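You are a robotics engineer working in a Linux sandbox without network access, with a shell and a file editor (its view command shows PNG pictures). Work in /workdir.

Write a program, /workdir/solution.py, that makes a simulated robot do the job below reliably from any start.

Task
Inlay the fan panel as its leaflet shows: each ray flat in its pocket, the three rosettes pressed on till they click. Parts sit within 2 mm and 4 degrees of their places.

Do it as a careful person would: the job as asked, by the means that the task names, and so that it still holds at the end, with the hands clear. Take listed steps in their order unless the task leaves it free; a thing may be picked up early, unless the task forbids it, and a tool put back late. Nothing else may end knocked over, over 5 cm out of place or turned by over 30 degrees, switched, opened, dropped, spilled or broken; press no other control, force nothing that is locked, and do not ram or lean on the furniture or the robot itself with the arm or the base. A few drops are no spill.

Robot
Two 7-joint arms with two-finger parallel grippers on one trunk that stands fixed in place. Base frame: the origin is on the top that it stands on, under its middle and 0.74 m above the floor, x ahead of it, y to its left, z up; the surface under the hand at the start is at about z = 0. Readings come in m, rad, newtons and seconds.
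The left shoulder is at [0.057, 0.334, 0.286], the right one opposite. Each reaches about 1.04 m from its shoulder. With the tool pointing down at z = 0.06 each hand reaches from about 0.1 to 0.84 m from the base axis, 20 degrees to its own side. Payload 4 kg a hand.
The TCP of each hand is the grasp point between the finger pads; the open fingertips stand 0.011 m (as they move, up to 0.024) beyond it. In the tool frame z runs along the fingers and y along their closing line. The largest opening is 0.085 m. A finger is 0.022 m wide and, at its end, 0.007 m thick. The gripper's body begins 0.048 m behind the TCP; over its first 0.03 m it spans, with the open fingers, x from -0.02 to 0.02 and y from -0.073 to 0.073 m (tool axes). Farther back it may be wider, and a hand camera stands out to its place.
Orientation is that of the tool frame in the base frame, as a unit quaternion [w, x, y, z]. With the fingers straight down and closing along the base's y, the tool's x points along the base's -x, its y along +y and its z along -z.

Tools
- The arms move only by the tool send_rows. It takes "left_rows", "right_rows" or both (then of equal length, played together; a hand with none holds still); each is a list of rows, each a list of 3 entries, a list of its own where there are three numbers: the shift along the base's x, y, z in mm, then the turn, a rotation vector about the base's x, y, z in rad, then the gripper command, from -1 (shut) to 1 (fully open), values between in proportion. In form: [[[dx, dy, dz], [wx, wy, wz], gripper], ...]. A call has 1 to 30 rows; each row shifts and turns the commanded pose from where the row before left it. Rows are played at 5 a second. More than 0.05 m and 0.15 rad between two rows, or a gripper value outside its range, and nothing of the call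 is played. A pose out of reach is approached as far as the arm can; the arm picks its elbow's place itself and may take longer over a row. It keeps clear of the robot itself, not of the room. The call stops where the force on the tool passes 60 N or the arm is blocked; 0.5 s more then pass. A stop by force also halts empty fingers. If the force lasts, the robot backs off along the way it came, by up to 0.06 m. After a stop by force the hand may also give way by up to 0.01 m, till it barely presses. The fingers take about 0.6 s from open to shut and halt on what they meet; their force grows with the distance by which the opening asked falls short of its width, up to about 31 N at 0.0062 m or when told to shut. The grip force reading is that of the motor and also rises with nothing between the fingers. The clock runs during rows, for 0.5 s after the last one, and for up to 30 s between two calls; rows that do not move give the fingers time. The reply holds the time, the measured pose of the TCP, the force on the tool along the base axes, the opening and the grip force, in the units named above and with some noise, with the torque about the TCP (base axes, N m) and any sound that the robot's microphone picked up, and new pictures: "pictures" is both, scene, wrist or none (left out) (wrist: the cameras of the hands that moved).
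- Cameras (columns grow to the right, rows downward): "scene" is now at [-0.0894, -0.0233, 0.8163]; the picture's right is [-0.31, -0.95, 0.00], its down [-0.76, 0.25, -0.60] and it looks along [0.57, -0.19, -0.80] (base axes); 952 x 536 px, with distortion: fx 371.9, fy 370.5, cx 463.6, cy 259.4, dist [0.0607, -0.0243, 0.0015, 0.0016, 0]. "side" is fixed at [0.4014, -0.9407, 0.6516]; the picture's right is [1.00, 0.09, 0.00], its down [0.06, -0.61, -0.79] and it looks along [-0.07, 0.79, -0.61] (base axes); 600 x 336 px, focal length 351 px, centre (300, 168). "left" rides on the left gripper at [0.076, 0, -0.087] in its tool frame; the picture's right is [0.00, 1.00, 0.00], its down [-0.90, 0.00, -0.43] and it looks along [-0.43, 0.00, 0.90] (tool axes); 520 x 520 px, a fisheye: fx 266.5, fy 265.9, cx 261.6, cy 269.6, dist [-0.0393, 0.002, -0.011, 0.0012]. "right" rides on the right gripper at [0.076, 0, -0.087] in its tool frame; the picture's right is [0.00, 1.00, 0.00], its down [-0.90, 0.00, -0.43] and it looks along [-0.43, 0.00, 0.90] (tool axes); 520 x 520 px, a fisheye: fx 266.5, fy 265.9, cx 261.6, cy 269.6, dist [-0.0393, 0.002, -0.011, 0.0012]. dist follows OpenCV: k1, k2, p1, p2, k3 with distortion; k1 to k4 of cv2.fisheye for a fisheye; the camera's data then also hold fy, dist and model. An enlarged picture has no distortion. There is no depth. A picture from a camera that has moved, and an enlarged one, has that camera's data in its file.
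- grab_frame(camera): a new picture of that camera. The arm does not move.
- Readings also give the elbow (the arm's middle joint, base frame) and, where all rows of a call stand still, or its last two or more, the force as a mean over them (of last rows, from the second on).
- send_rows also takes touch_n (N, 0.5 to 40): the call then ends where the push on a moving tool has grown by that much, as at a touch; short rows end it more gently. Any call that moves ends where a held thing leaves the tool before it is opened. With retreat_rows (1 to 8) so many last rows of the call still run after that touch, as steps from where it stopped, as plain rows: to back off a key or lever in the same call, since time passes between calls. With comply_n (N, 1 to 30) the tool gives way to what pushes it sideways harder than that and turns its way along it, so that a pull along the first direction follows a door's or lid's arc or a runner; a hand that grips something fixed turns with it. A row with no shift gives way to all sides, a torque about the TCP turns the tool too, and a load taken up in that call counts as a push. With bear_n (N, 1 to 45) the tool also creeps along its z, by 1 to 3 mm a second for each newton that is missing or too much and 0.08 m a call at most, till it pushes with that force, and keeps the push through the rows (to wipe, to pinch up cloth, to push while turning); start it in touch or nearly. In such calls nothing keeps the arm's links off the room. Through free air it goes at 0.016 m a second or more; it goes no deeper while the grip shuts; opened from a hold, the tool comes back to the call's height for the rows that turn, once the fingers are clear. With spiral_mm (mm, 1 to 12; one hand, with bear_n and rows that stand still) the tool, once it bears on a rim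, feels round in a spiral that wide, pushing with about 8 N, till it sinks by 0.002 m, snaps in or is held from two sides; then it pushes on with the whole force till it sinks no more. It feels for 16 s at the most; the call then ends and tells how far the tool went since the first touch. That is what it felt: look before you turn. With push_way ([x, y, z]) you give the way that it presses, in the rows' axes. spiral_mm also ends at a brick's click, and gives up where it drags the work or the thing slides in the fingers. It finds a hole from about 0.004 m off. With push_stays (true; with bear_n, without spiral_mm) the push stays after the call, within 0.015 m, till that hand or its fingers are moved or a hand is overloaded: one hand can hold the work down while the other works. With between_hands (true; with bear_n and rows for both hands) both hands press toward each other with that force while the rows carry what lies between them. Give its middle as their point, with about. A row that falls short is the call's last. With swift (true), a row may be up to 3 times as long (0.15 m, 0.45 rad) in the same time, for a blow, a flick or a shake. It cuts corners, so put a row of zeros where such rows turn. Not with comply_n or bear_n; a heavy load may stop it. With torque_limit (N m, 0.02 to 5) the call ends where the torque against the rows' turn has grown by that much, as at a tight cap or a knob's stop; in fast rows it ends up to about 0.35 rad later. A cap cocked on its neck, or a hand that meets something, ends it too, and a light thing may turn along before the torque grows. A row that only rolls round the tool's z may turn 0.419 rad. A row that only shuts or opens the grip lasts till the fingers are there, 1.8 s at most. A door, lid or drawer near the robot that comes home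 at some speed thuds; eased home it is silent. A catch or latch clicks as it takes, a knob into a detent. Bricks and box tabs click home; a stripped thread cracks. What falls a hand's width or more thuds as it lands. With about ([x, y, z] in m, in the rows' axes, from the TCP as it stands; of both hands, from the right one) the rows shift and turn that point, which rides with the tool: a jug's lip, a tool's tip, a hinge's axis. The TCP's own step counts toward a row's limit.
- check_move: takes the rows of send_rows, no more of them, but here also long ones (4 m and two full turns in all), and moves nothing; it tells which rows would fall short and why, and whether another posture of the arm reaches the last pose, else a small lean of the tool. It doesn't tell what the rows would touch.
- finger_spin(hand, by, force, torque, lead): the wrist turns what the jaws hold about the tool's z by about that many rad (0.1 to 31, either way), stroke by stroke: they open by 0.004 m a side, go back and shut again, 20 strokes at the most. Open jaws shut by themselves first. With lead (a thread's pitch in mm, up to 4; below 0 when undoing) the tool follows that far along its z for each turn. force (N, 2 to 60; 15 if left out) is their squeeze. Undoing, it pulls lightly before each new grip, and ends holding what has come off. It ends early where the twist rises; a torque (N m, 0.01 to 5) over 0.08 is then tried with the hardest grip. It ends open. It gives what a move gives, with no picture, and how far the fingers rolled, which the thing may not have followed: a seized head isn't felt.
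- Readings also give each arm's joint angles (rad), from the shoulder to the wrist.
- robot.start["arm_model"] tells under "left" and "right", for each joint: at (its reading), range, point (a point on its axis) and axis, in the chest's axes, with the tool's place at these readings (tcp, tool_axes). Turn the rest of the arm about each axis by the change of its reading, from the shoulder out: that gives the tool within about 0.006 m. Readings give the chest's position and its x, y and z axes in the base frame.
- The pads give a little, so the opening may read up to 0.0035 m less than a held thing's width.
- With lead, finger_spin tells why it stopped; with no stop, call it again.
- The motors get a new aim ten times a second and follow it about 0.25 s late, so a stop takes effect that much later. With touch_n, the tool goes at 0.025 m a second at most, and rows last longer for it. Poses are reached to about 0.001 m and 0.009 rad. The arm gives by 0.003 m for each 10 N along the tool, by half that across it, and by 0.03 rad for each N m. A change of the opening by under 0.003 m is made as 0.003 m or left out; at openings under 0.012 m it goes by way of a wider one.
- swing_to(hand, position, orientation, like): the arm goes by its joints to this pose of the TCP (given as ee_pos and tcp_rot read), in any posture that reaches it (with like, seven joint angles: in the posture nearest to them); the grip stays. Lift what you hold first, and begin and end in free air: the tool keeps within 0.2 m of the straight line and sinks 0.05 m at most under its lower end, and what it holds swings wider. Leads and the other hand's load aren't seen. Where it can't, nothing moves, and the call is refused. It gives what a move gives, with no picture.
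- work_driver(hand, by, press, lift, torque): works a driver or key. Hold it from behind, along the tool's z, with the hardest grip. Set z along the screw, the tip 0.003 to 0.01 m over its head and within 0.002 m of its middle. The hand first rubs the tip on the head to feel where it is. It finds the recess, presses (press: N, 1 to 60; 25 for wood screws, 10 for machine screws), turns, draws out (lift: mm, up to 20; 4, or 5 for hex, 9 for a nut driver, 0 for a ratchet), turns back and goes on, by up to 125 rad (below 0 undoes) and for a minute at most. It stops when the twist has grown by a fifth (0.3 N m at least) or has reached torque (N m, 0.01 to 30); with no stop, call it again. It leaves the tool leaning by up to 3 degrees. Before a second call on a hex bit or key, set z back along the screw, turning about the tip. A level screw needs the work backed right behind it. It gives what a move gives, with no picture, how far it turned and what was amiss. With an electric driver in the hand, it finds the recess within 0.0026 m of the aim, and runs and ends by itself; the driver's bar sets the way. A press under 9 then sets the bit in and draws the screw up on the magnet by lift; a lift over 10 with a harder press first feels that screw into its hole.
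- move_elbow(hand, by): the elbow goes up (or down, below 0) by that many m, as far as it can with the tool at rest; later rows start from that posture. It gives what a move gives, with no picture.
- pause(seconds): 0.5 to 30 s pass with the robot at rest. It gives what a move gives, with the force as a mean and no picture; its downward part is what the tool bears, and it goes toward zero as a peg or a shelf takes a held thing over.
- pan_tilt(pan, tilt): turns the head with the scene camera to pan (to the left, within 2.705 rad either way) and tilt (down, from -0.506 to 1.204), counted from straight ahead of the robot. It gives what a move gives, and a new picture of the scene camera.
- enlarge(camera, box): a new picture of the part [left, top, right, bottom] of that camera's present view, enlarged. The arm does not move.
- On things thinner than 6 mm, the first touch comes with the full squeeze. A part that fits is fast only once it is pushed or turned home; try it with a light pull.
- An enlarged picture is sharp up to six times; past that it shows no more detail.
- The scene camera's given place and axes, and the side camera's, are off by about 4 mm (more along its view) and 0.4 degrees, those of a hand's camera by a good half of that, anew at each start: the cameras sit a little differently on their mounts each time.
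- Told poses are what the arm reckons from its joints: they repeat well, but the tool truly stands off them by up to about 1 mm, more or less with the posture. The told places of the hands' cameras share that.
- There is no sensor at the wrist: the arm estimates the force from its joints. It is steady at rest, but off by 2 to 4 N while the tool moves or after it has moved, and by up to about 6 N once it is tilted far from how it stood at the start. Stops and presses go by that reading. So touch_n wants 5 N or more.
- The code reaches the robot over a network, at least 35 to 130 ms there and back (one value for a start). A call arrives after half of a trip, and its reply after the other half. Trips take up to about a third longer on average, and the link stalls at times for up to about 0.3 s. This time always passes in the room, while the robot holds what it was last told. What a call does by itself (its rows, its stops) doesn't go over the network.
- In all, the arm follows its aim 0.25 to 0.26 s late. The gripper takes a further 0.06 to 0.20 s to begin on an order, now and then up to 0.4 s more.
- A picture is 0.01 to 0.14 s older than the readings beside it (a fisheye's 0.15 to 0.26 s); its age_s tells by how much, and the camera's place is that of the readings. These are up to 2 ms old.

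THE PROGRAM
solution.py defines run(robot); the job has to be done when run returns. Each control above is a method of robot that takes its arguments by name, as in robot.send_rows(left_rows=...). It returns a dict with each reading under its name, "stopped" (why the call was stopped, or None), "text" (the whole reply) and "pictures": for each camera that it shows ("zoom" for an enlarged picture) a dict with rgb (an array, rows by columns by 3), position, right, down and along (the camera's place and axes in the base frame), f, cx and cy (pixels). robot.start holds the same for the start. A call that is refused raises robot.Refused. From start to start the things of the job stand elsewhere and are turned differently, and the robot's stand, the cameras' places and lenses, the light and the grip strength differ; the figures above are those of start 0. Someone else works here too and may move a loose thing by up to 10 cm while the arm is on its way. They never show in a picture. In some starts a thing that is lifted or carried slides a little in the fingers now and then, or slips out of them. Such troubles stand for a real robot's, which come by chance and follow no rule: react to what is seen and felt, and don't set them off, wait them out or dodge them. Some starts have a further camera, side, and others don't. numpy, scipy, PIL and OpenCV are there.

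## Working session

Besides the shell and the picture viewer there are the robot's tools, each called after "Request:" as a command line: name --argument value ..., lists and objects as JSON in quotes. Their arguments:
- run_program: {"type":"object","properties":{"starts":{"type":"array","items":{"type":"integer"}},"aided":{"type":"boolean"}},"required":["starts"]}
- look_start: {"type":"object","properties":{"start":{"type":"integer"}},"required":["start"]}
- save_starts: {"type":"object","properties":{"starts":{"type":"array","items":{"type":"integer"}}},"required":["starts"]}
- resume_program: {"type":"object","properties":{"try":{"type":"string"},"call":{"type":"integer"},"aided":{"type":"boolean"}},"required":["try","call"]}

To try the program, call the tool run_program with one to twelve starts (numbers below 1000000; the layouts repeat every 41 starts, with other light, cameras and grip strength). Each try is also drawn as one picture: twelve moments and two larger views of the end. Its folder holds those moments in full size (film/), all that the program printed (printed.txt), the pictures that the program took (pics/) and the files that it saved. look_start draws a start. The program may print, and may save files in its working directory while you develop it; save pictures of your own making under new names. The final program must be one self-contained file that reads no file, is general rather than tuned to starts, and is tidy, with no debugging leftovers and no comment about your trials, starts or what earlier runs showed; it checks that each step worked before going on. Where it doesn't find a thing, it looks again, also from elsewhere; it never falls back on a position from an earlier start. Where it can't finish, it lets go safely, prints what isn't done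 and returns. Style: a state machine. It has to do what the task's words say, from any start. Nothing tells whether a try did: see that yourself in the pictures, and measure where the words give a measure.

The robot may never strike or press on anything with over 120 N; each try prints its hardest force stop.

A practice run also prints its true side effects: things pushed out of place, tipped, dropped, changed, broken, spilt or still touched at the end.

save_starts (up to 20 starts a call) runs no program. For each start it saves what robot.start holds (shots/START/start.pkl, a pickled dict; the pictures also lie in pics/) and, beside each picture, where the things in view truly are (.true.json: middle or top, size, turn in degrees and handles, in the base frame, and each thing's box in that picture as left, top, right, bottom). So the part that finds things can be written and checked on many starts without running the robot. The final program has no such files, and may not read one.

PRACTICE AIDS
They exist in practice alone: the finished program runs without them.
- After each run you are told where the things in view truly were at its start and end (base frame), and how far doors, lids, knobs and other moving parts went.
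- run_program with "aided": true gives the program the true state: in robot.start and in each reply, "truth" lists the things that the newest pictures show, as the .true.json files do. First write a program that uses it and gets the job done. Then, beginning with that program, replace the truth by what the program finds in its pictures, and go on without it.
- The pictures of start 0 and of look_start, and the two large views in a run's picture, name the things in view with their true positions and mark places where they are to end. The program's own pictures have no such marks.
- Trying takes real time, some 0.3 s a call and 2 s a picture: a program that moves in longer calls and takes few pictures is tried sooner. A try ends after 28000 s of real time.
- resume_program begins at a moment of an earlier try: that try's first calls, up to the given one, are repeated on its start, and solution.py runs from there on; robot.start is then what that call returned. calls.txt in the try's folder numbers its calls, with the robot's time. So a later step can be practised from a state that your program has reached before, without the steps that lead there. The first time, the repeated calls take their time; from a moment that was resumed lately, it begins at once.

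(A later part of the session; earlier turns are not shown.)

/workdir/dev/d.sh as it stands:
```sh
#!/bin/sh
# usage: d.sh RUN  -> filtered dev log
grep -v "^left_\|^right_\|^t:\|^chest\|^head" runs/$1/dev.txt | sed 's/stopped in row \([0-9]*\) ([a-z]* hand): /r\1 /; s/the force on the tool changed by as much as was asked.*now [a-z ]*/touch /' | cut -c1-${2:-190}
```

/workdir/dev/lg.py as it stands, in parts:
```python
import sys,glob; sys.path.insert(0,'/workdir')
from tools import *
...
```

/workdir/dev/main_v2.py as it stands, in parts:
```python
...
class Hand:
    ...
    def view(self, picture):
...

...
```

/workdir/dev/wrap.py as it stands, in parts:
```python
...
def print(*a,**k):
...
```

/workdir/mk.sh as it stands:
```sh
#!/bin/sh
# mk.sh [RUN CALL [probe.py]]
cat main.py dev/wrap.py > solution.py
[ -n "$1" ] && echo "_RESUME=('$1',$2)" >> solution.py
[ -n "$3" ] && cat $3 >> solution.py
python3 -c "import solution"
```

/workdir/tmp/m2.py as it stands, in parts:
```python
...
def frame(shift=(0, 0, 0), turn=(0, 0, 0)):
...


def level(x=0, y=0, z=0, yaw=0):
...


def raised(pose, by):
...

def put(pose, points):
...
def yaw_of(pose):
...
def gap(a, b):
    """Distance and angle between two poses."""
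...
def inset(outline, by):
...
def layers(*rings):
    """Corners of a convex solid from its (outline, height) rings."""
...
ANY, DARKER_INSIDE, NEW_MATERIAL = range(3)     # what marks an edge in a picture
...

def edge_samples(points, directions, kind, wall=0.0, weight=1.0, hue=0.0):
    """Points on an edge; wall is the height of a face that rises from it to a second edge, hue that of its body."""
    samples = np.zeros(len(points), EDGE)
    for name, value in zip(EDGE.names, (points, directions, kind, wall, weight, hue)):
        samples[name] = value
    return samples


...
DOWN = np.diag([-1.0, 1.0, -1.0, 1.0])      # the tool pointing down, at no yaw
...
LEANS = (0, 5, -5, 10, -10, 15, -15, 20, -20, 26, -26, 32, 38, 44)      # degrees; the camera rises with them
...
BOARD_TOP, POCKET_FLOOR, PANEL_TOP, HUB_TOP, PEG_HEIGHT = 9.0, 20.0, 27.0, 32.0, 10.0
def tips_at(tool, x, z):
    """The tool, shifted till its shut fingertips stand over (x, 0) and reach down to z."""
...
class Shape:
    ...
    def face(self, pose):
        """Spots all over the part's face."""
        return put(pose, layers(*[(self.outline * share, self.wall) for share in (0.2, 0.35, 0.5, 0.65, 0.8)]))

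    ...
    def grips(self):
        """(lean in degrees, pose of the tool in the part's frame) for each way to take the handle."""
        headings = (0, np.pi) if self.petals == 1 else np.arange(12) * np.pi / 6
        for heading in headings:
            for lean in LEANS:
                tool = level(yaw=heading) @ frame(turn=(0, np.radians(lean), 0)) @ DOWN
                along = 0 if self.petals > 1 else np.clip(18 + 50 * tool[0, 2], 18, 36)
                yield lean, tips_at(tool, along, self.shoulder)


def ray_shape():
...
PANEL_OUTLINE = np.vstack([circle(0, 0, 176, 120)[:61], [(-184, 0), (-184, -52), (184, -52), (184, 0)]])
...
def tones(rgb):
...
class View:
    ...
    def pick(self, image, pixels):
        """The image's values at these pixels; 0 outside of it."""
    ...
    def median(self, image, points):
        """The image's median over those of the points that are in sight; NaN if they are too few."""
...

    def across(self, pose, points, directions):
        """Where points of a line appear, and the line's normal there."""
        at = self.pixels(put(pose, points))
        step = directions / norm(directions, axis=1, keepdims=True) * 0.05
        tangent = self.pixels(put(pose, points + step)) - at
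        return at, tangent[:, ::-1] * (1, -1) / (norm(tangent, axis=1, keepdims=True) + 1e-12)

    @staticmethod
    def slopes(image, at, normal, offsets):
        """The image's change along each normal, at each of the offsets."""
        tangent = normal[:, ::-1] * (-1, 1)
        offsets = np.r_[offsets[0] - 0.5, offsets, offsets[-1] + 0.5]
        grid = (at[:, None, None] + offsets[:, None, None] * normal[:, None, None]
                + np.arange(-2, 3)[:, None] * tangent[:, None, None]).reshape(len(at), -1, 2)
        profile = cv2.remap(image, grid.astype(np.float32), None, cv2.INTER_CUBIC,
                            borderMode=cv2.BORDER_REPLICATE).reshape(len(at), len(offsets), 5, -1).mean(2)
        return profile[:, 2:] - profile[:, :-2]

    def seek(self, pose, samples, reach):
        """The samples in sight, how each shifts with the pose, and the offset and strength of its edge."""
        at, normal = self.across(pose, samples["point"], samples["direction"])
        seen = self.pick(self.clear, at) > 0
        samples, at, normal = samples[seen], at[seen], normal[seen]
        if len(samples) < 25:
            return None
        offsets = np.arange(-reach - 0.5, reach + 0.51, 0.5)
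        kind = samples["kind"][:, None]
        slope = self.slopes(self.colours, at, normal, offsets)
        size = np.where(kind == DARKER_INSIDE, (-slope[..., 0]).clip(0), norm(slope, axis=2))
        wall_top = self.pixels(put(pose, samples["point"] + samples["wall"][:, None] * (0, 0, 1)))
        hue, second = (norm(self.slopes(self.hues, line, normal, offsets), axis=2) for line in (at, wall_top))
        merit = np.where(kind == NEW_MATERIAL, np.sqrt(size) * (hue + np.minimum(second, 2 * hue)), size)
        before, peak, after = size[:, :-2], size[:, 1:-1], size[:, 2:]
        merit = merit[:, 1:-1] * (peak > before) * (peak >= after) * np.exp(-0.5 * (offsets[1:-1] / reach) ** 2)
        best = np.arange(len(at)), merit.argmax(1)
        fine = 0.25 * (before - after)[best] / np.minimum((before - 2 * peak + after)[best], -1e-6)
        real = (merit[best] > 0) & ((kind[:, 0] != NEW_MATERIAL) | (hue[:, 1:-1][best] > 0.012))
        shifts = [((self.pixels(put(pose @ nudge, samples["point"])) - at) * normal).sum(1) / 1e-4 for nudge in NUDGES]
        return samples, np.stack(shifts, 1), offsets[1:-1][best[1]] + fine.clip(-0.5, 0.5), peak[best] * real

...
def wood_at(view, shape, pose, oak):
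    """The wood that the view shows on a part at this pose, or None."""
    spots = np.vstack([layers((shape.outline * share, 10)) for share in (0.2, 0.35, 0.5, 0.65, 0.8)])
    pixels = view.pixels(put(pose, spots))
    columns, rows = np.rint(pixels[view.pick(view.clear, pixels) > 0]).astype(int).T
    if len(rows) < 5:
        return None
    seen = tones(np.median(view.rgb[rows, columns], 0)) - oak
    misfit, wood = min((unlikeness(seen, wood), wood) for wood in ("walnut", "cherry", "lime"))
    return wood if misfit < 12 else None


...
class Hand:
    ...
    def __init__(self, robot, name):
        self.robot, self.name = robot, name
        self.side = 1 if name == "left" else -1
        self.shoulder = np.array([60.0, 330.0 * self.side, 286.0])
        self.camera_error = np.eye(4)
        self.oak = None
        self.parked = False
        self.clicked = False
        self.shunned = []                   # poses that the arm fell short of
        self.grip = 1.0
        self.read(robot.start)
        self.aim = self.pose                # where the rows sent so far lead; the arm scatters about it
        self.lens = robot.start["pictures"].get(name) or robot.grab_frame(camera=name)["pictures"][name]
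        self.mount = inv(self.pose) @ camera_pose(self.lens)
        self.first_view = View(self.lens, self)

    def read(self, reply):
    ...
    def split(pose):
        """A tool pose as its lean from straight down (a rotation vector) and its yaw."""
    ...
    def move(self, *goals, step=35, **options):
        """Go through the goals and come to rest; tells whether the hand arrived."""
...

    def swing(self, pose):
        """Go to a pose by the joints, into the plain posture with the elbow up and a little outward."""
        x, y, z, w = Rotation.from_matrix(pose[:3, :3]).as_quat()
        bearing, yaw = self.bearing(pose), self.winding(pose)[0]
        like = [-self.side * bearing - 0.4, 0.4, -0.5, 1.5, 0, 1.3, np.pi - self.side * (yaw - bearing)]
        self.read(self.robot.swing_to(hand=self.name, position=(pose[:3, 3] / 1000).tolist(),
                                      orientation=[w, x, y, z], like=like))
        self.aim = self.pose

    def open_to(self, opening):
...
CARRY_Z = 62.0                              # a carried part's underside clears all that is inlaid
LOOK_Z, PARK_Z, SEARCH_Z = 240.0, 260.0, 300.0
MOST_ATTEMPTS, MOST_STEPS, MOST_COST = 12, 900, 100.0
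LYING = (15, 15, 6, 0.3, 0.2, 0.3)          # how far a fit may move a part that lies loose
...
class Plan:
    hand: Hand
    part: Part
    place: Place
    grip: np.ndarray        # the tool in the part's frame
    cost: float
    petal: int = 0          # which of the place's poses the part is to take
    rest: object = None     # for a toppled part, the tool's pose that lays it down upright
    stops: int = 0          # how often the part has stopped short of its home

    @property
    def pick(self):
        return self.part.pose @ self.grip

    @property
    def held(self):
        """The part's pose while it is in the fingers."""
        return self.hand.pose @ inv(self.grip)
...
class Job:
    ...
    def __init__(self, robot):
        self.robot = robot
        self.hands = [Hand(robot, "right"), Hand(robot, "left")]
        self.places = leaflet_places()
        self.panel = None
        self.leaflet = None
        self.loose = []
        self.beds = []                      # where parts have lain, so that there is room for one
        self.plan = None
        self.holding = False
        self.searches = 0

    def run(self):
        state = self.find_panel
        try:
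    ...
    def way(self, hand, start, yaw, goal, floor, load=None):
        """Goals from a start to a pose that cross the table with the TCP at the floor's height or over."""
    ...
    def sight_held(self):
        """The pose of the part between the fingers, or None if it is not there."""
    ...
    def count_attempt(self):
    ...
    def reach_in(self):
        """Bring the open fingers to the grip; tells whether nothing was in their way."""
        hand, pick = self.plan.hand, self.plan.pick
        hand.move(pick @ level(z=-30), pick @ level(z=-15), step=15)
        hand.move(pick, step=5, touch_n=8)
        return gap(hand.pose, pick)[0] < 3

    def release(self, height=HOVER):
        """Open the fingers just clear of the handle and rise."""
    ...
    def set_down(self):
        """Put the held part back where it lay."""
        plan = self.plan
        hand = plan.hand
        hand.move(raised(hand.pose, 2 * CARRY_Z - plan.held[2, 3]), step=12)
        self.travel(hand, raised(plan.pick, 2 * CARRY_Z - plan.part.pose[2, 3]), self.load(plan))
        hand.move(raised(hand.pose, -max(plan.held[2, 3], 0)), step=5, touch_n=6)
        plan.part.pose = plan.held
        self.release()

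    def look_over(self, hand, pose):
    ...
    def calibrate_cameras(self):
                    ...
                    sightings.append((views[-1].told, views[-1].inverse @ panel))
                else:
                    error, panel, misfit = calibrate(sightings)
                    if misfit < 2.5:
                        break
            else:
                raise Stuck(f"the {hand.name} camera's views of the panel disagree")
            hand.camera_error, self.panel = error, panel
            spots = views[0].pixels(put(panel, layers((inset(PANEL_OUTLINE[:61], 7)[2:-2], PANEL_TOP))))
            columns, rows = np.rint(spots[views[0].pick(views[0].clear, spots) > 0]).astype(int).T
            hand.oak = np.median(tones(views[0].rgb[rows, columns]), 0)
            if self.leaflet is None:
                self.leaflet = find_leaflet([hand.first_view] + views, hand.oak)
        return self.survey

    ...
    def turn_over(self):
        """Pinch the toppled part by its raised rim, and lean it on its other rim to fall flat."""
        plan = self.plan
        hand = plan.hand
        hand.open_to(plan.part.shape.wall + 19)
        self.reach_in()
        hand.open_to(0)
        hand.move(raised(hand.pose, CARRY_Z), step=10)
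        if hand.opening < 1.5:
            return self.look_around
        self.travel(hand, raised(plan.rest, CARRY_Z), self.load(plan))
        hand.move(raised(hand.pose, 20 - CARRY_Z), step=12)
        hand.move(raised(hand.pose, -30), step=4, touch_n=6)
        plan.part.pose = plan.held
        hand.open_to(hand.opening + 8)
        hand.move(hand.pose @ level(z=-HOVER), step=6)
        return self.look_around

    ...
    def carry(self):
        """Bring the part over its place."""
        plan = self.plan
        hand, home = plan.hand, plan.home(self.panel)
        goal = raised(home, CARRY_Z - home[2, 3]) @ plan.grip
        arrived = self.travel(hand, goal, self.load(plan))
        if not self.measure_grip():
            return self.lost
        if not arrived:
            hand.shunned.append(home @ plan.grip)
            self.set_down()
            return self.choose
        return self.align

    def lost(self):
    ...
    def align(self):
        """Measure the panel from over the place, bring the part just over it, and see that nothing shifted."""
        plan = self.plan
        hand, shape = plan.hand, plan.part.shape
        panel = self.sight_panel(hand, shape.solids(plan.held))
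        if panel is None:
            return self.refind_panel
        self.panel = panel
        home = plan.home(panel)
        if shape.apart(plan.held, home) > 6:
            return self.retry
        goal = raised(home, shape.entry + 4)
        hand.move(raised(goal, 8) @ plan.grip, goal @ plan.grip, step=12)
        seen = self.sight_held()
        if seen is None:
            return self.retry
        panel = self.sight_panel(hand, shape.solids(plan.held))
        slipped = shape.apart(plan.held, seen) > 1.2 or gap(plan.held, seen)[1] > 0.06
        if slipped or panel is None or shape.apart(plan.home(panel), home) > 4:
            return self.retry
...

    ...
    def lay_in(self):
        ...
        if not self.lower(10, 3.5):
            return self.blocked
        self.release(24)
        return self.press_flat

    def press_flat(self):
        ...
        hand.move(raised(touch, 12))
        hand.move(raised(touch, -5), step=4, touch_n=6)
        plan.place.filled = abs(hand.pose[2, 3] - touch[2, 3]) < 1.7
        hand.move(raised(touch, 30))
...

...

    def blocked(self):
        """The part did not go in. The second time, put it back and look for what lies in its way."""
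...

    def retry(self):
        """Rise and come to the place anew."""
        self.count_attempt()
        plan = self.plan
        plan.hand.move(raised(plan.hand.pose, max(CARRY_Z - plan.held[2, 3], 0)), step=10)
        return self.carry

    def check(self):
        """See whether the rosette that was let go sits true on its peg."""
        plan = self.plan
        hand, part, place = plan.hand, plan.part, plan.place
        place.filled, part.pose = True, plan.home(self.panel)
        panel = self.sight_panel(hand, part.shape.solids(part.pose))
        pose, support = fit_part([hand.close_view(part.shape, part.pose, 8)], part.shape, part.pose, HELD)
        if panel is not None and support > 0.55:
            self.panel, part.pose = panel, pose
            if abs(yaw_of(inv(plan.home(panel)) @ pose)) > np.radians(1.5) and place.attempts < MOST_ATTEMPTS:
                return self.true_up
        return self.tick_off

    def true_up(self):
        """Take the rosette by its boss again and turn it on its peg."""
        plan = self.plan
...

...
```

```bash
cd /workdir; cp tmp/m2.py main.py; python3 - <<'E'
s=open('main.py').read()
def rep(a,b,n=1):
    global s
    assert s.count(a)==n,(s.count(a),a)
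    s=s.replace(a,b)
rep("weight=1.0, hue=0.0):","weight=1.0, hue=np.nan):")
rep('''    @staticmethod
    def slopes(image, at, normal, offsets):
        """The image's change along each normal, at each of the offsets."""
        tangent = normal[:, ::-1] * (-1, 1)
        offsets = np.r_[offsets[0] - 0.5, offsets, offsets[-1] + 0.5]
        grid = (at[:, None, None] + offsets[:, None, None] * normal[:, None, None]
                + np.arange(-2, 3)[:, None] * tangent[:, None, None]).reshape(len(at), -1, 2)
        profile = cv2.remap(image, grid.astype(np.float32), None, cv2.INTER_CUBIC,
                            borderMode=cv2.BORDER_REPLICATE).reshape(len(at), len(offsets), 5, -1).mean(2)
        return profile[:, 2:] - profile[:, :-2]
''','''    @staticmethod
    def profiles(image, at, normal, offsets):
        """The image's values along each normal, at each of the offsets."""
        tangent = normal[:, ::-1] * (-1, 1)
        grid = (at[:, None, None] + offsets[:, None, None] * normal[:, None, None]
                + np.arange(-2, 3)[:, None] * tangent[:, None, None]).reshape(len(at), -1, 2)
        return cv2.remap(image, grid.astype(np.float32), None, cv2.INTER_CUBIC,
                         borderMode=cv2.BORDER_REPLICATE).reshape(len(at), len(offsets), 5, -1).mean(2)

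    def slopes(self, image, at, normal, offsets):
        """The image's change along each normal, at each of the offsets."""
        profile = self.profiles(image, at, normal, np.r_[offsets[0] - 0.5, offsets, offsets[-1] + 0.5])
        return profile[:, 2:] - profile[:, :-2]
''')
rep('''        merit = np.where(kind == NEW_MATERIAL, np.sqrt(size) * (hue + np.minimum(second, 2 * hue)), size)
''','''        within = self.profiles(self.hues, at, normal, offsets - 2.5)
        foreign = np.nan_to_num(norm(within - samples["hue"][:, None], axis=2) / 0.1) ** 4
        merit = np.where(kind == NEW_MATERIAL, np.sqrt(size) * (hue + np.minimum(second, 2 * hue)) / (1 + foreign), size)
''')
rep('''    spots = np.vstack([layers((shape.outline * share, 10)) for share in (0.2, 0.35, 0.5, 0.65, 0.8)])
    pixels = view.pixels(put(pose, spots))
    columns, rows = np.rint(pixels[view.pick(view.clear, pixels) > 0]).astype(int).T
    if len(rows) < 5:
        return None
    seen = tones(np.median(view.rgb[rows, columns], 0)) - oak
''','''    seen = tones(view.median(view.rgb, shape.face(pose))) - oak
''')
rep("layers(*[(self.outline * share, self.wall) for share in (0.2, 0.35, 0.5, 0.65, 0.8)])","layers(*[(self.outline * share, 10) for share in (0.2, 0.35, 0.5, 0.65, 0.8)])")
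rep('''            spots = views[0].pixels(put(panel, layers((inset(PANEL_OUTLINE[:61], 7)[2:-2], PANEL_TOP))))
            columns, rows = np.rint(spots[views[0].pick(views[0].clear, spots) > 0]).astype(int).T
            hand.oak = np.median(tones(views[0].rgb[rows, columns]), 0)
''','''            border = put(panel, layers((inset(PANEL_OUTLINE[:61], 7)[2:-2], PANEL_TOP)))
            hand.oak = views[0].median(tones(views[0].rgb), border)
''')
rep('''        """(lean in degrees, pose of the tool in the part's frame) for each way to take the handle."""
        headings = (0, np.pi) if self.petals == 1 else np.arange(12) * np.pi / 6
        for heading in headings:
            for lean in LEANS:
                tool = level(yaw=heading) @ frame(turn=(0, np.radians(lean), 0)) @ DOWN
                along = 0 if self.petals > 1 else np.clip(18 + 50 * tool[0, 2], 18, 36)
                yield lean, tips_at(tool, along, self.shoulder)
''','''        """(lean in degrees, pose of the tool in the part's frame) for each way to take the handle.

        The fingers stand in line with a rosette's petals: set askew, they would turn it as they press.
        """
        for heading, lean in product(np.linspace(0, 2 * np.pi, max(self.petals, 2), endpoint=False), LEANS):
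            tool = level(yaw=heading) @ frame(turn=(0, np.radians(lean), 0)) @ DOWN
            along = 0 if self.petals > 1 else np.clip(18 + 50 * tool[0, 2], 18, 36)
            yield lean, tips_at(tool, along, self.shoulder)
''')
rep('''    def swing(self, pose):''','''    def feel(self, goal, force, near=0.0):
        """Go toward the goal till something is touched; tells whether the hand came so near to it.

        The force reading is rough, so a touch farther off counts only if it is felt again on the same spot.
        """
        for _ in range(4):
            before = self.pose
            self.move(goal, step=4, touch_n=force)
            if gap(self.pose, goal)[0] < near or gap(self.pose, before)[0] < 1:
                break
        return gap(self.pose, goal)[0] < near

    def swing(self, pose):''')
rep('''        hand.move(pick, step=5, touch_n=8)
        return gap(hand.pose, pick)[0] < 3
''','''        return hand.feel(pick, 8, near=3)
''')
rep("hand.move(raised(hand.pose, -max(plan.held[2, 3], 0)), step=5, touch_n=6)","hand.feel(raised(hand.pose, -max(plan.held[2, 3], 0)), 6)")
rep("hand.move(raised(hand.pose, -30), step=4, touch_n=6)","hand.feel(raised(hand.pose, -30), 6)")
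rep('''        hand.move(raised(touch, -5), step=4, touch_n=6)
        plan.place.filled''','''        hand.feel(raised(touch, -5), 6, near=6.7)
        plan.place.filled''')
rep('''        if not arrived:
            hand.shunned.append(home @ plan.grip)
            self.set_down()
            return self.choose
        return self.align
''','''        return self.align if arrived else self.put_back
''')
rep("return self.blocked","return self.retry",2)
a=s.index("    def blocked(self):"); b=s.index("    def check(self):")
s=s[:a]+'''    def retry(self):
        """Rise and come to the place anew, unless this grip has had its tries."""
        self.count_attempt()
        plan = self.plan
        plan.retries += 1
        plan.hand.move(raised(plan.hand.pose, max(CARRY_Z - plan.held[2, 3], 0)), step=10)
        return self.carry if plan.retries <= MOST_RETRIES else self.put_back

    def put_back(self):
        """Put the part back, to be taken anew, and look for anything that lies in its way."""
        plan = self.plan
        home = plan.home(self.panel)
        plan.hand.shunned.append(home @ plan.grip)
        self.set_down()
        self.look_over(plan.hand, home)
        return self.choose

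'''+s[b:]
rep("    stops: int = 0          # how often the part has stopped short of its home\n","    retries: int = 0        # how often the part has been brought to its place anew in this grip\n")
rep("MOST_ATTEMPTS, MOST_STEPS, MOST_COST = 12, 900, 100.0","MOST_RETRIES, MOST_ATTEMPTS, MOST_STEPS, MOST_COST = 3, 18, 1200, 100.0")
rep('''        """Take the rosette by its boss again and turn it on its peg."""''','''        """Take the rosette by its boss again and turn it on its peg; it lags, so look and turn on."""''')
rep('''        hand.open_to(0)
        hand.move(home @ plan.grip)
        self.release()
''','''        hand.open_to(0)
        for _ in range(6):
            pose = self.sight_held()
            if pose is None or abs(yaw_of(inv(pose) @ home)) < np.radians(0.7):
                break
            peg = level(*pose[:3, 3])
            hand.move(peg @ level(yaw=yaw_of(inv(pose) @ home)) @ inv(peg) @ hand.aim)
            plan.grip = inv(home) @ hand.pose
        self.release()
''')
rep('''            self.searches = 0
        return self.choose''','''            self.searches = 0
            for hand in self.hands:
                hand.shunned = []
        return self.choose''')
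rep("self.shunned = []                   # poses that the arm fell short of","self.shunned = []                   # poses that did not serve for the present part")
open('main.py','w').write(s)
E
awk 'length>120{print FILENAME": "FNR}' main.py; grep -n "def true_up" -A22 main.py; cat dev/t_wide.py
```

```text
main.py: 461
1398:    def true_up(self):
1399-        """Take the rosette by its boss again and turn it on its peg; it lags, so look and turn on."""
1400-        plan = self.plan
1401-        hand, home = plan.hand, plan.home(self.panel)
1402-        plan.place.attempts += 3
1403-        turned = home @ level(yaw=yaw_of(inv(home) @ plan.part.pose)) @ plan.grip
1404-        hand.move(raised(turned, 16), turned, step=8)
1405-        hand.open_to(0)
1406-        for _ in range(6):
1407-            pose = self.sight_held()
1408-            if pose is None or abs(yaw_of(inv(pose) @ home)) < np.radians(0.7):
1409-                break
1410-            peg = level(*pose[:3, 3])
1411-            hand.move(peg @ level(yaw=yaw_of(inv(pose) @ home)) @ inv(peg) @ hand.aim)
1412-            plan.grip = inv(home) @ hand.pose
1413-        self.release()
1414-        return self.check
1415-
1416-    def tick_off(self):
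1417-        if self.plan.place.filled:
1418-            self.loose.remove(self.plan.part)
1419-            self.searches = 0
1420-            for hand in self.hands:
import sys; sys.path.insert(0,'/workdir/dev')
from lg import *
import time
kinds={(p.shape,p.wood):None for p in leaflet_places()}
for run in sys.argv[1:]:
    L=lg(run); panel=None; tot=0; t0=time.time(); k=0
    for n,e in enumerate(L[:140]):
        if e['kind']=='panel' and e['support']>0.8: panel=level(*e['pose'][:2,3],0,yaw_of(e['pose']))
        if e['kind']!='wide': continue
        v=mkview(e); k+=1
        for p in find_parts(v,kinds,e['hand']['oak'],panel,[]):
            tot+=1; c=put(p.pose,(0,0,11.5))
            tr=[t for t in e['hand']['truth'] if p.shape.name in t['name'] and p.wood in t['name']+p.wood*(p.shape is not RAY) and 'board' not in t['name'] and norm((1000*np.array(t['centre'])-c)[:2])<20]
            tt=tr[0].get('tilt') if tr else None
            if toppled(p.pose) or tt is None or tt>35: print(run,n,p.wood,p.shape.name,c.round(),'tilt %.0f'%np.degrees(tilt_of(p.pose)),'sup %.2f'%p.support,'true',tt)
    print(run,k,'views',tot,'parts',round((time.time()-t0)/k,1),'s each')
```

```bash
cd /workdir; python3 - <<'E'
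s=open('main.py').read()
a='''        merit = np.where(kind == NEW_MATERIAL, np.sqrt(size) * (hue + np.minimum(second, 2 * hue)) / (1 + foreign), size)
'''
b='''        parting = (hue + np.minimum(second, 2 * hue)) / (1 + foreign)
        merit = np.where(kind == NEW_MATERIAL, np.sqrt(size) * parting, size)
'''
assert a in s
s=s.replace(a,b); open('main.py','w').write(s)
E
export OMP_NUM_THREADS=1 OPENBLAS_NUM_THREADS=1
python3 dev/t_wide.py 037_start8 037_start9 037_start10 037_start11 037_start12 037_start13 028_start18 026_start20 026_start38 > tmp/a.txt &
mkdir -p tmp/old; cp dev/main_v5.py tmp/old/main.py; sed "s#sys.path.insert(0,'/workdir')#sys.path.insert(0,'/workdir'); sys.path.insert(0,'/workdir/tmp/old')#" dev/lg.py > tmp/old/lg.py; sed "s#/workdir/dev#/workdir/tmp/old#" dev/t_wide.py > tmp/old/t_wide.py; python3 tmp/old/t_wide.py 037_start8 037_start9 037_start10 037_start11 037_start12 037_start13 028_start18 026_start20 026_start38 > tmp/b.txt; wait; cat tmp/a.txt; echo; cat tmp/b.txt
```

```text
037_start8 5 views 25 parts 2.1 s each
037_start9 5 views 29 parts 2.1 s each
037_start10 4 views 24 parts 2.4 s each
037_start11 9 walnut ray [ 407. -299.   19.] tilt 126 sup 0.72 true 0
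037_start11 4 views 21 parts 2.5 s each
037_start12 5 views 29 parts 2.4 s each
037_start13 4 views 23 parts 2.1 s each
028_start18 91 lime ray [339.  33.  40.] tilt 129 sup 0.84 true 136
028_start18 12 views 67 parts 2.4 s each
026_start20 4 views 22 parts 2.0 s each
026_start38 4 views 21 parts 1.9 s each

037_start8 5 views 25 parts 2.5 s each
037_start9 5 views 28 parts 2.1 s each
037_start10 4 views 25 parts 2.3 s each
037_start11 4 views 20 parts 2.1 s each
037_start12 5 views 29 parts 2.1 s each
037_start13 4 views 24 parts 1.7 s each
028_start18 91 lime ray [341.  33.  41.] tilt 6 sup 0.90 true 136
028_start18 12 views 68 parts 2.1 s each
026_start20 4 views 22 parts 2.0 s each
026_start38 4 views 22 parts 1.4 s each
```

```bash
cd /workdir; ./mk.sh; cat > dev/anom2.py <<'E'
import sys,re,glob
# states off the plain path, with counts
for r in sorted(sum((glob.glob(f'/workdir/runs/{a}*') for a in sys.argv[1:]),[])):
    t=open(r+'/dev.txt').read(); st=re.findall(r'^\[\d+ c(\d+)\] (\w+)',t,re.M)
    odd=[f'{n}@{c}' for c,n in st if n in('look_around','retry','lost','refind_panel','true_up','put_back','tip','turn_over')]
    print(r.split('/')[-1],'survey',sum(n=='survey' for c,n in st),'approach',sum(n=='approach' for c,n in st),'spiral',t.count("'spiral_mm'"),'reach',t.count('out of reach'),'drop',t.count('left the tool'),'snap',','.join(re.findall(r"'bear_n': (\d+).*snap",t)),*odd,*re.findall(r'^(?:Stopping|Not done|Traceback).*',t,re.M))
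E
```

```text
(no output)
```

Request:
run_program --starts '[10,11,14,15,16,17]' --aided true

```text
start 10: the program ran to its end; ended at 585 s after 386 calls; force stops 0; side effects: none; picture: runs/039_start10/film.png
truly, at the start (base frame, m): fan panel middle [0.218, -0.052, 0.021], turned 83.0 degrees; walnut ray middle [0.355, 0.24, 0.021], turned -90.0 degrees; lime ray middle [0.245, -0.333, 0.021], turned 90.0 degrees; cherry ray middle [0.235, 0.24, 0.021], turned -90.0 degrees; lime ray middle [0.415, 0.24, 0.021], turned 90.0 degrees; walnut ray middle [0.385, -0.333, 0.021], turned 90.0 degrees; lime ray middle [0.522, -0.413, 0.019], turned 147.0 degrees; cherry ray middle [0.315, -0.333, 0.021], turned -90.0 degrees; lime ray middle [0.295, 0.24, 0.021], turned 90.0 degrees; walnut ray middle [0.499, 0.309, 0.021], turned 114.0 degrees; large rosette middle [0.287, -0.499, 0.02], turned 117.0 degrees; small rosette middle [0.255, 0.36, 0.02], turned -90.0 degrees; small rosette middle [0.377, 0.353, 0.02], turned 63.0 degrees; fan panel leaflet middle [0.62, -0.05, 0.133], turned -90.0 degrees; ray board middle [0.355, 0.285, 0.005], turned -90.0 degrees; duster middle [0.557, 0.492, 0.018], its own corners [[0.616, 0.549, 0.003], [0.659, 0.472, 0.007], [0.42, 0.44, 0.001], [0.588, 0.565, 0.009]], 31% lying open
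truly, at the end (base frame, m): fan panel middle [0.218, -0.052, 0.021], turned 83.0 degrees; walnut ray middle [0.18, -0.047, 0.032], turned 173.0 degrees; lime ray middle [0.218, -0.139, 0.032], turned -127.0 degrees; cherry ray middle [0.195, -0.114, 0.032], turned -147.0 degrees; lime ray middle [0.24, 0.032, 0.032], turned 113.0 degrees; walnut ray middle [0.249, -0.156, 0.032], turned -107.0 degrees; lime ray middle [0.19, -0.014, 0.032], turned 153.0 degrees; cherry ray middle [0.211, 0.013, 0.032], turned 132.0 degrees; lime ray middle [0.182, -0.082, 0.032], turned -167.0 degrees; walnut ray middle [0.274, 0.04, 0.032], turned 93.0 degrees; large rosette middle [0.279, -0.06, 0.043], turned 114.0 degrees; small rosette middle [0.285, -0.22, 0.039], turned -52.0 degrees; small rosette middle [0.326, 0.093, 0.039], turned 83.0 degrees; orange t-shirt middle [0.291, 0.527, 0.043], its own corners (two of the hem, then the upper outer ends) [[0.3, 0.433, 0.004], [0.274, 0.537, 0.002], [0.419, 0.447, 0.011], [0.225, 0.462, 0.001]], the middle of its top edge [0.324, 0.637, 0.004], 12% lying open; duster middle [0.557, 0.492, 0.018], its own corners [[0.616, 0.549, 0.003], [0.659, 0.472, 0.007], [0.42, 0.44, 0.001], [0.588, 0.565, 0.009]], 31% lying open; rosette board middle [0.355, -0.385, 0.005], turned -90.0 degrees
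The fan panel is inlaid.

start 11: the program ran to its end; ended at 500 s after 348 calls; force stops 0; side effects: none; picture: runs/039_start11/film.png
truly, at the start (base frame, m): fan panel middle [0.285, 0.004, 0.021], turned 1.0 degrees; walnut ray middle [0.355, 0.24, 0.021], turned -90.0 degrees; lime ray middle [0.239, -0.319, 0.021], turned 87.0 degrees; cherry ray middle [0.235, 0.24, 0.021], turned -90.0 degrees; lime ray middle [0.415, 0.24, 0.021], turned 90.0 degrees; walnut ray middle [0.409, -0.301, 0.021], turned 137.0 degrees; lime ray middle [0.577, -0.366, 0.012], turned 67.0 degrees; cherry ray middle [0.34, -0.459, 0.021], turned 92.0 degrees; lime ray middle [0.295, 0.24, 0.021], turned 90.0 degrees; walnut ray middle [0.533, 0.301, 0.018], turned 166.0 degrees; large rosette middle [0.226, -0.486, 0.02], turned -122.0 degrees; small rosette middle [0.289, 0.348, 0.02], turned 175.0 degrees; small rosette middle [0.345, 0.36, 0.02], turned -90.0 degrees; duster middle [0.557, 0.492, 0.018], its own corners [[0.616, 0.549, 0.003], [0.659, 0.472, 0.007], [0.42, 0.44, 0.001], [0.588, 0.565, 0.009]], 31% lying open; ray board middle [0.355, 0.285, 0.005], turned -90.0 degrees; fan panel leaflet middle [0.626, -0.013, 0.133], turned -92.0 degrees
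truly, at the end (base frame, m): fan panel middle [0.285, 0.004, 0.021], turned 0.0 degrees; walnut ray middle [0.384, -0.039, 0.032], turned 10.0 degrees; lime ray middle [0.371, -0.007, 0.032], turned 30.0 degrees; cherry ray middle [0.349, 0.02, 0.032], turned 50.0 degrees; lime ray middle [0.319, 0.037, 0.032], turned 70.0 degrees; walnut ray middle [0.284, 0.043, 0.032], turned 90.0 degrees; lime ray middle [0.251, 0.037, 0.032], turned 110.0 degrees; cherry ray middle [0.221, 0.019, 0.032], turned 130.0 degrees; lime ray middle [0.198, -0.008, 0.032], turned 151.0 degrees; walnut ray middle [0.187, -0.04, 0.032], turned 170.0 degrees; large rosette middle [0.285, -0.057, 0.043], turned -119.0 degrees; small rosette middle [0.127, -0.085, 0.039], turned -180.0 degrees; small rosette middle [0.443, -0.083, 0.039], turned -89.0 degrees; orange t-shirt middle [0.291, 0.527, 0.043], its own corners (two of the hem, then the upper outer ends) [[0.3, 0.433, 0.004], [0.274, 0.537, 0.002], [0.419, 0.447, 0.011], [0.225, 0.462, 0.001]], the middle of its top edge [0.324, 0.637, 0.004], 12% lying open; duster middle [0.557, 0.492, 0.018], its own corners [[0.616, 0.549, 0.003], [0.659, 0.472, 0.007], [0.42, 0.44, 0.001], [0.588, 0.565, 0.009]], 31% lying open; rosette board middle [0.346, -0.377, 0.005], turned -93.0 degrees
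The fan panel is inlaid.

start 14: the program ran to its end; ended at 514 s after 357 calls; force stops 0; side effects: none; picture: runs/039_start14/film.png
truly, at the start (base frame, m): fan panel middle [0.311, -0.09, 0.021], turned -89.0 degrees; walnut ray middle [0.355, 0.19, 0.021], turned -90.0 degrees; lime ray middle [0.245, -0.383, 0.021], turned 90.0 degrees; cherry ray middle [0.235, 0.19, 0.021], turned -90.0 degrees; lime ray middle [0.415, 0.19, 0.021], turned 90.0 degrees; walnut ray middle [0.415, -0.34, 0.021], turned -4.0 degrees; lime ray middle [0.499, -0.466, 0.021], turned 135.0 degrees; cherry ray middle [0.315, -0.383, 0.021], turned -90.0 degrees; lime ray middle [0.295, 0.19, 0.021], turned 90.0 degrees; walnut ray middle [0.51, 0.226, 0.021], turned -110.0 degrees; large rosette middle [0.25, -0.531, 0.02], turned 56.0 degrees; small rosette middle [0.255, 0.31, 0.02], turned -90.0 degrees; small rosette middle [0.366, 0.293, 0.02], turned -25.0 degrees; ray board middle [0.355, 0.235, 0.005], turned -90.0 degrees; fan panel leaflet middle [0.629, -0.104, 0.133], turned -89.0 degrees; duster middle [0.557, 0.442, 0.018], its own corners [[0.616, 0.499, 0.003], [0.659, 0.422, 0.007], [0.42, 0.39, 0.001], [0.587, 0.515, 0.009]], 31% lying open
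truly, at the end (base frame, m): fan panel middle [0.312, -0.091, 0.021], turned -89.0 degrees; walnut ray middle [0.269, -0.19, 0.032], turned -79.0 degrees; lime ray middle [0.345, -0.124, 0.032], turned -19.0 degrees; cherry ray middle [0.328, -0.155, 0.032], turned -39.0 degrees; lime ray middle [0.299, -0.004, 0.032], turned 61.0 degrees; walnut ray middle [0.35, -0.089, 0.032], turned 1.0 degrees; lime ray middle [0.302, -0.177, 0.032], turned -59.0 degrees; cherry ray middle [0.326, -0.026, 0.032], turned 41.0 degrees; lime ray middle [0.343, -0.055, 0.032], turned 21.0 degrees; walnut ray middle [0.266, 0.007, 0.032], turned 81.0 degrees; large rosette middle [0.25, -0.092, 0.043], turned 60.0 degrees; small rosette middle [0.226, -0.25, 0.039], turned -89.0 degrees; small rosette middle [0.22, 0.066, 0.039], turned -44.0 degrees; orange t-shirt middle [0.291, 0.477, 0.043], its own corners (two of the hem, then the upper outer ends) [[0.3, 0.383, 0.004], [0.274, 0.487, 0.002], [0.419, 0.397, 0.011], [0.225, 0.412, 0.001]], the middle of its top edge [0.324, 0.587, 0.004], 12% lying open; rosette board middle [0.355, -0.435, 0.005], turned -90.0 degrees; duster middle [0.557, 0.442, 0.018], its own corners [[0.616, 0.499, 0.003], [0.659, 0.422, 0.007], [0.42, 0.39, 0.001], [0.587, 0.515, 0.009]], 31% lying open
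The fan panel is inlaid.

start 15: the program ran to its end; ended at 529 s after 352 calls; force stops 0; side effects: none; picture: runs/039_start15/film.png
truly, at the start (base frame, m): fan panel middle [0.301, 0.008, 0.021], turned -90.0 degrees; walnut ray middle [0.439, 0.401, 0.021], turned 177.0 degrees; lime ray middle [0.245, -0.283, 0.021], turned 90.0 degrees; cherry ray middle [0.233, 0.291, 0.021], turned -89.0 degrees; lime ray middle [0.413, 0.292, 0.021], turned 91.0 degrees; walnut ray middle [0.5, -0.381, 0.021], turned 45.0 degrees; lime ray middle [0.506, -0.275, 0.021], turned -172.0 degrees; cherry ray middle [0.315, -0.283, 0.021], turned -90.0 degrees; lime ray middle [0.293, 0.291, 0.021], turned 91.0 degrees; walnut ray middle [0.473, 0.293, 0.021], turned -89.0 degrees; large rosette middle [0.364, -0.447, 0.02], turned 7.0 degrees; small rosette middle [0.252, 0.411, 0.02], turned -89.0 degrees; small rosette middle [0.318, 0.403, 0.02], turned -140.0 degrees; duster middle [0.557, 0.542, 0.018], its own corners [[0.616, 0.599, 0.003], [0.658, 0.522, 0.007], [0.42, 0.49, 0.001], [0.587, 0.615, 0.009]], 31% lying open; ray board middle [0.353, 0.337, 0.005], turned -89.0 degrees; fan panel leaflet middle [0.62, 0.0, 0.133], turned -90.0 degrees
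truly, at the end (base frame, m): fan panel middle [0.301, 0.008, 0.021], turned -90.0 degrees; walnut ray middle [0.257, 0.106, 0.032], turned 80.0 degrees; lime ray middle [0.334, 0.042, 0.032], turned 21.0 degrees; cherry ray middle [0.317, -0.056, 0.032], turned -40.0 degrees; lime ray middle [0.289, 0.094, 0.032], turned 61.0 degrees; walnut ray middle [0.34, 0.008, 0.032], turned 0.0 degrees; lime ray middle [0.291, -0.079, 0.032], turned -60.0 degrees; cherry ray middle [0.316, 0.071, 0.032], turned 40.0 degrees; lime ray middle [0.334, -0.026, 0.032], turned -19.0 degrees; walnut ray middle [0.258, -0.091, 0.032], turned -80.0 degrees; large rosette middle [0.24, 0.007, 0.043], turned 0.0 degrees; small rosette middle [0.212, 0.165, 0.039], turned -135.0 degrees; small rosette middle [0.214, -0.151, 0.039], turned -135.0 degrees; orange t-shirt middle [0.291, 0.577, 0.043], its own corners (two of the hem, then the upper outer ends) [[0.3, 0.483, 0.004], [0.274, 0.587, 0.002], [0.419, 0.497, 0.011], [0.225, 0.512, 0.001]], the middle of its top edge [0.324, 0.687, 0.004], 12% lying open; duster middle [0.557, 0.542, 0.018], its own corners [[0.616, 0.599, 0.003], [0.658, 0.522, 0.007], [0.42, 0.49, 0.001], [0.587, 0.615, 0.009]], 31% lying open; ray board middle [0.353, 0.337, 0.005], turned -89.0 degrees
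The fan panel is inlaid.

start 16: the program ran to its end; ended at 675 s after 435 calls; force stops 0; side effects: none; picture: runs/039_start16/film.png
truly, at the start (base frame, m): fan panel middle [0.308, -0.146, 0.021], turned -90.0 degrees; walnut ray middle [0.355, 0.14, 0.021], turned -90.0 degrees; lime ray middle [0.212, -0.407, 0.021], turned 46.0 degrees; cherry ray middle [0.235, 0.14, 0.021], turned -90.0 degrees; lime ray middle [0.415, 0.14, 0.021], turned 90.0 degrees; walnut ray middle [0.385, -0.433, 0.021], turned 90.0 degrees; lime ray middle [0.516, -0.493, 0.021], turned 178.0 degrees; cherry ray middle [0.315, -0.433, 0.021], turned -90.0 degrees; lime ray middle [0.295, 0.14, 0.021], turned 90.0 degrees; walnut ray middle [0.475, 0.14, 0.021], turned -90.0 degrees; large rosette middle [0.247, -0.611, 0.02], turned 170.0 degrees; small rosette middle [0.255, 0.26, 0.02], turned -90.0 degrees; small rosette middle [0.345, 0.26, 0.02], turned -90.0 degrees; ray board middle [0.355, 0.185, 0.005], turned -90.0 degrees; fan panel leaflet middle [0.632, -0.134, 0.133], turned -90.0 degrees; rosette board middle [0.355, -0.485, 0.005], turned -90.0 degrees
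truly, at the end (base frame, m): fan panel middle [0.307, -0.146, 0.021], turned -90.0 degrees; walnut ray middle [0.264, -0.245, 0.032], turned -80.0 degrees; lime ray middle [0.339, -0.111, 0.032], turned 20.0 degrees; cherry ray middle [0.322, -0.081, 0.032], turned 40.0 degrees; lime ray middle [0.34, -0.18, 0.032], turned -20.0 degrees; walnut ray middle [0.263, -0.048, 0.032], turned 80.0 degrees; lime ray middle [0.296, -0.232, 0.032], turned -60.0 degrees; cherry ray middle [0.323, -0.21, 0.032], turned -40.0 degrees; lime ray middle [0.295, -0.06, 0.032], turned 60.0 degrees; walnut ray middle [0.346, -0.146, 0.032], turned 0.0 degrees; large rosette middle [0.246, -0.146, 0.043], turned -180.0 degrees; small rosette middle [0.218, 0.012, 0.039], turned -89.0 degrees; small rosette middle [0.22, -0.304, 0.039], turned -134.0 degrees; rosette board middle [0.356, -0.485, 0.005], turned -90.0 degrees; orange t-shirt middle [0.283, 0.427, 0.031], its own corners (two of the hem, then the upper outer ends) [[0.302, 0.327, 0.002], [0.273, 0.441, 0.002], [0.421, 0.353, 0.012], [0.224, 0.361, 0.001]], the middle of its top edge [0.324, 0.543, 0.003], 13% lying open; duster middle [0.557, 0.392, 0.018], its own corners [[0.616, 0.449, 0.003], [0.659, 0.372, 0.007], [0.419, 0.341, 0.001], [0.587, 0.465, 0.009]], 31% lying open
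The fan panel is inlaid.

start 17: the program ran to its end; ended at 503 s after 347 calls; force stops 0; side effects: none; picture: runs/039_start17/film.png
truly, at the start (base frame, m): fan panel middle [0.313, -0.053, 0.021], turned -94.0 degrees; walnut ray middle [0.355, 0.24, 0.021], turned -90.0 degrees; lime ray middle [0.245, -0.333, 0.021], turned 90.0 degrees; cherry ray middle [0.235, 0.24, 0.021], turned -90.0 degrees; lime ray middle [0.415, 0.24, 0.021], turned 90.0 degrees; walnut ray middle [0.385, -0.333, 0.021], turned 90.0 degrees; lime ray middle [0.532, -0.369, 0.016], turned -106.0 degrees; cherry ray middle [0.315, -0.333, 0.021], turned -90.0 degrees; lime ray middle [0.295, 0.24, 0.021], turned 90.0 degrees; walnut ray middle [0.526, 0.238, 0.019], turned -152.0 degrees; large rosette middle [0.211, -0.514, 0.019], turned 102.0 degrees; small rosette middle [0.423, 0.361, 0.02], turned 100.0 degrees; small rosette middle [0.323, 0.359, 0.02], turned 82.0 degrees; fan panel leaflet middle [0.62, -0.05, 0.133], turned -90.0 degrees; ray board middle [0.355, 0.285, 0.005], turned -90.0 degrees; rosette board middle [0.355, -0.385, 0.005], turned -90.0 degrees
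truly, at the end (base frame, m): fan panel middle [0.313, -0.054, 0.021], turned -94.0 degrees; walnut ray middle [0.351, -0.056, 0.032], turned -4.0 degrees; lime ray middle [0.348, -0.022, 0.032], turned 16.0 degrees; cherry ray middle [0.333, 0.009, 0.032], turned 36.0 degrees; lime ray middle [0.308, 0.034, 0.032], turned 56.0 degrees; walnut ray middle [0.262, -0.148, 0.032], turned -84.0 degrees; lime ray middle [0.295, -0.139, 0.032], turned -64.0 degrees; cherry ray middle [0.323, -0.119, 0.032], turned -44.0 degrees; lime ray middle [0.343, -0.09, 0.032], turned -24.0 degrees; walnut ray middle [0.276, 0.048, 0.032], turned 76.0 degrees; large rosette middle [0.252, -0.049, 0.043], turned 116.0 degrees; small rosette middle [0.237, 0.111, 0.039], turned 86.0 degrees; small rosette middle [0.213, -0.204, 0.039], turned 86.0 degrees; orange t-shirt middle [0.291, 0.527, 0.043], its own corners (two of the hem, then the upper outer ends) [[0.3, 0.433, 0.004], [0.274, 0.537, 0.002], [0.419, 0.447, 0.011], [0.225, 0.462, 0.001]], the middle of its top edge [0.324, 0.637, 0.004], 12% lying open; duster middle [0.557, 0.492, 0.018], its own corners [[0.616, 0.549, 0.003], [0.659, 0.472, 0.007], [0.42, 0.44, 0.001], [0.587, 0.565, 0.009]], 31% lying open; rosette board middle [0.355, -0.385, 0.005], turned -90.0 degrees
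The fan panel is inlaid.
```

```bash
cd /workdir; python3 dev/anom2.py 039
```

```text
039_start10 survey 1 approach 15 spiral 0 reach 0 drop 1 snap 26,18,18 retry@47 lost@102 look_around@102 look_around@311 look_around@352
039_start11 survey 1 approach 12 spiral 0 reach 0 drop 0 snap 22,22,14
039_start14 survey 1 approach 13 spiral 0 reach 3 drop 0 snap 26,22,18 put_back@237 refind_panel@336
039_start15 survey 1 approach 12 spiral 0 reach 0 drop 0 snap 26,18,14
039_start16 survey 2 approach 24 spiral 0 reach 0 drop 0 snap 26,22,22 look_around@293 look_around@298 look_around@303 look_around@308 look_around@313 look_around@318
039_start17 survey 1 approach 12 spiral 0 reach 0 drop 0 snap 26,22,22
```

```bash
cd /workdir; cat dev/anom.py; awk '/c28[0-9]\] approach/{p=1} p&&/c33[0-9]\]/{exit} p' runs/039_start16/dev.txt | cut -c1-200 | head -70; grep "\] approach" runs/039_start16/dev.txt
```

```text
import sys,subprocess,re
run=sys.argv[1]; before=int(sys.argv[2]) if len(sys.argv)>2 else 6; after=int(sys.argv[3]) if len(sys.argv)>3 else 2
L=[l for l in subprocess.run(['dev/d.sh',run,'200'],capture_output=True,text=True).stdout.split('\n') if not re.match(r'\s+(tone|move True)|\[\d+\] choose',l)]
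keep=set(); first=True
for i,l in enumerate(L):
    hit=re.search(r'\] (look_around|lost|retry|refind_panel|survey|relay|true_up|set_aside)|spiral|out of reach|^The .* but|^Stopping|Traceback',l)
    if hit and 'survey' in l and first: first=False; continue
    if hit: keep|=set(range(max(i-before,0),min(i+after+1,len(L))))
p=-1
for i in sorted(keep):
    if i!=p+1: print('...')
    print(re.sub(r'\s+',' ',L[i])); p=i
[60 c30] approach right walnut ray in pocket 5 cost 20 from [473. 141.   8.] lean 3
[93 c54] approach right walnut ray in pocket 9 cost 17 from [ 386. -433.    9.] lean 3
[126 c80] approach left walnut ray in pocket 1 cost 15 from [353. 141.   9.] lean 3
[161 c105] approach right cherry ray in pocket 3 cost 5 from [ 316. -432.    8.] lean 3
[190 c131] approach left cherry ray in pocket 7 cost 5 from [233. 141.   8.] lean 1
[219 c154] approach left lime ray in pocket 8 cost 46 from [295. 140.   5.] lean 6
[252 c180] approach right lime ray in pocket 2 cost 44 from [ 518. -494.    6.] lean 4
[284 c206] approach left lime ray in pocket 4 cost 42 from [414. 140.   6.] lean 4
[310 c229] approach left lime ray in pocket 6 cost 39 from [ 213. -407.    7.] lean 29
[350 c262] approach right large rosette cost 0 from [ 247. -610.    6.] lean 10
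[387 c291] approach left left small rosette cost 21 from [344. 261.   6.] lean 1
[403 c296] approach left left small rosette cost 21 from [344. 261.   5.] lean 1
[418 c301] approach left left small rosette cost 21 from [343. 261.   5.] lean 2
[433 c306] approach left left small rosette cost 21 from [344. 260.   4.] lean 1
[447 c311] approach left left small rosette cost 21 from [344. 261.   5.] lean 4
[461 c316] approach left left small rosette cost 21 from [344. 261.   5.] lean 1
[475 c321] approach left left small rosette cost 21 from [343. 261.   4.] lean 4
[498 c331] approach left right small rosette cost 46 from [344. 262.  13.] lean 66
[514 c338] approach left right small rosette cost 85 from [344. 262.  13.] lean 65
[527 c343] approach right left small rosette cost 13 from [252. 261.   6.] lean 7
[579 c375] approach left right small rosette cost 10 from [344. 262.  13.] lean 65
[586 c379] approach left right small rosette cost 46 from [344. 262.  13.] lean 66
[602 c386] approach left right small rosette cost 85 from [344. 262.  13.] lean 65
[631 c403] approach left right small rosette cost 22 from [344. 261.   6.] lean 11
```

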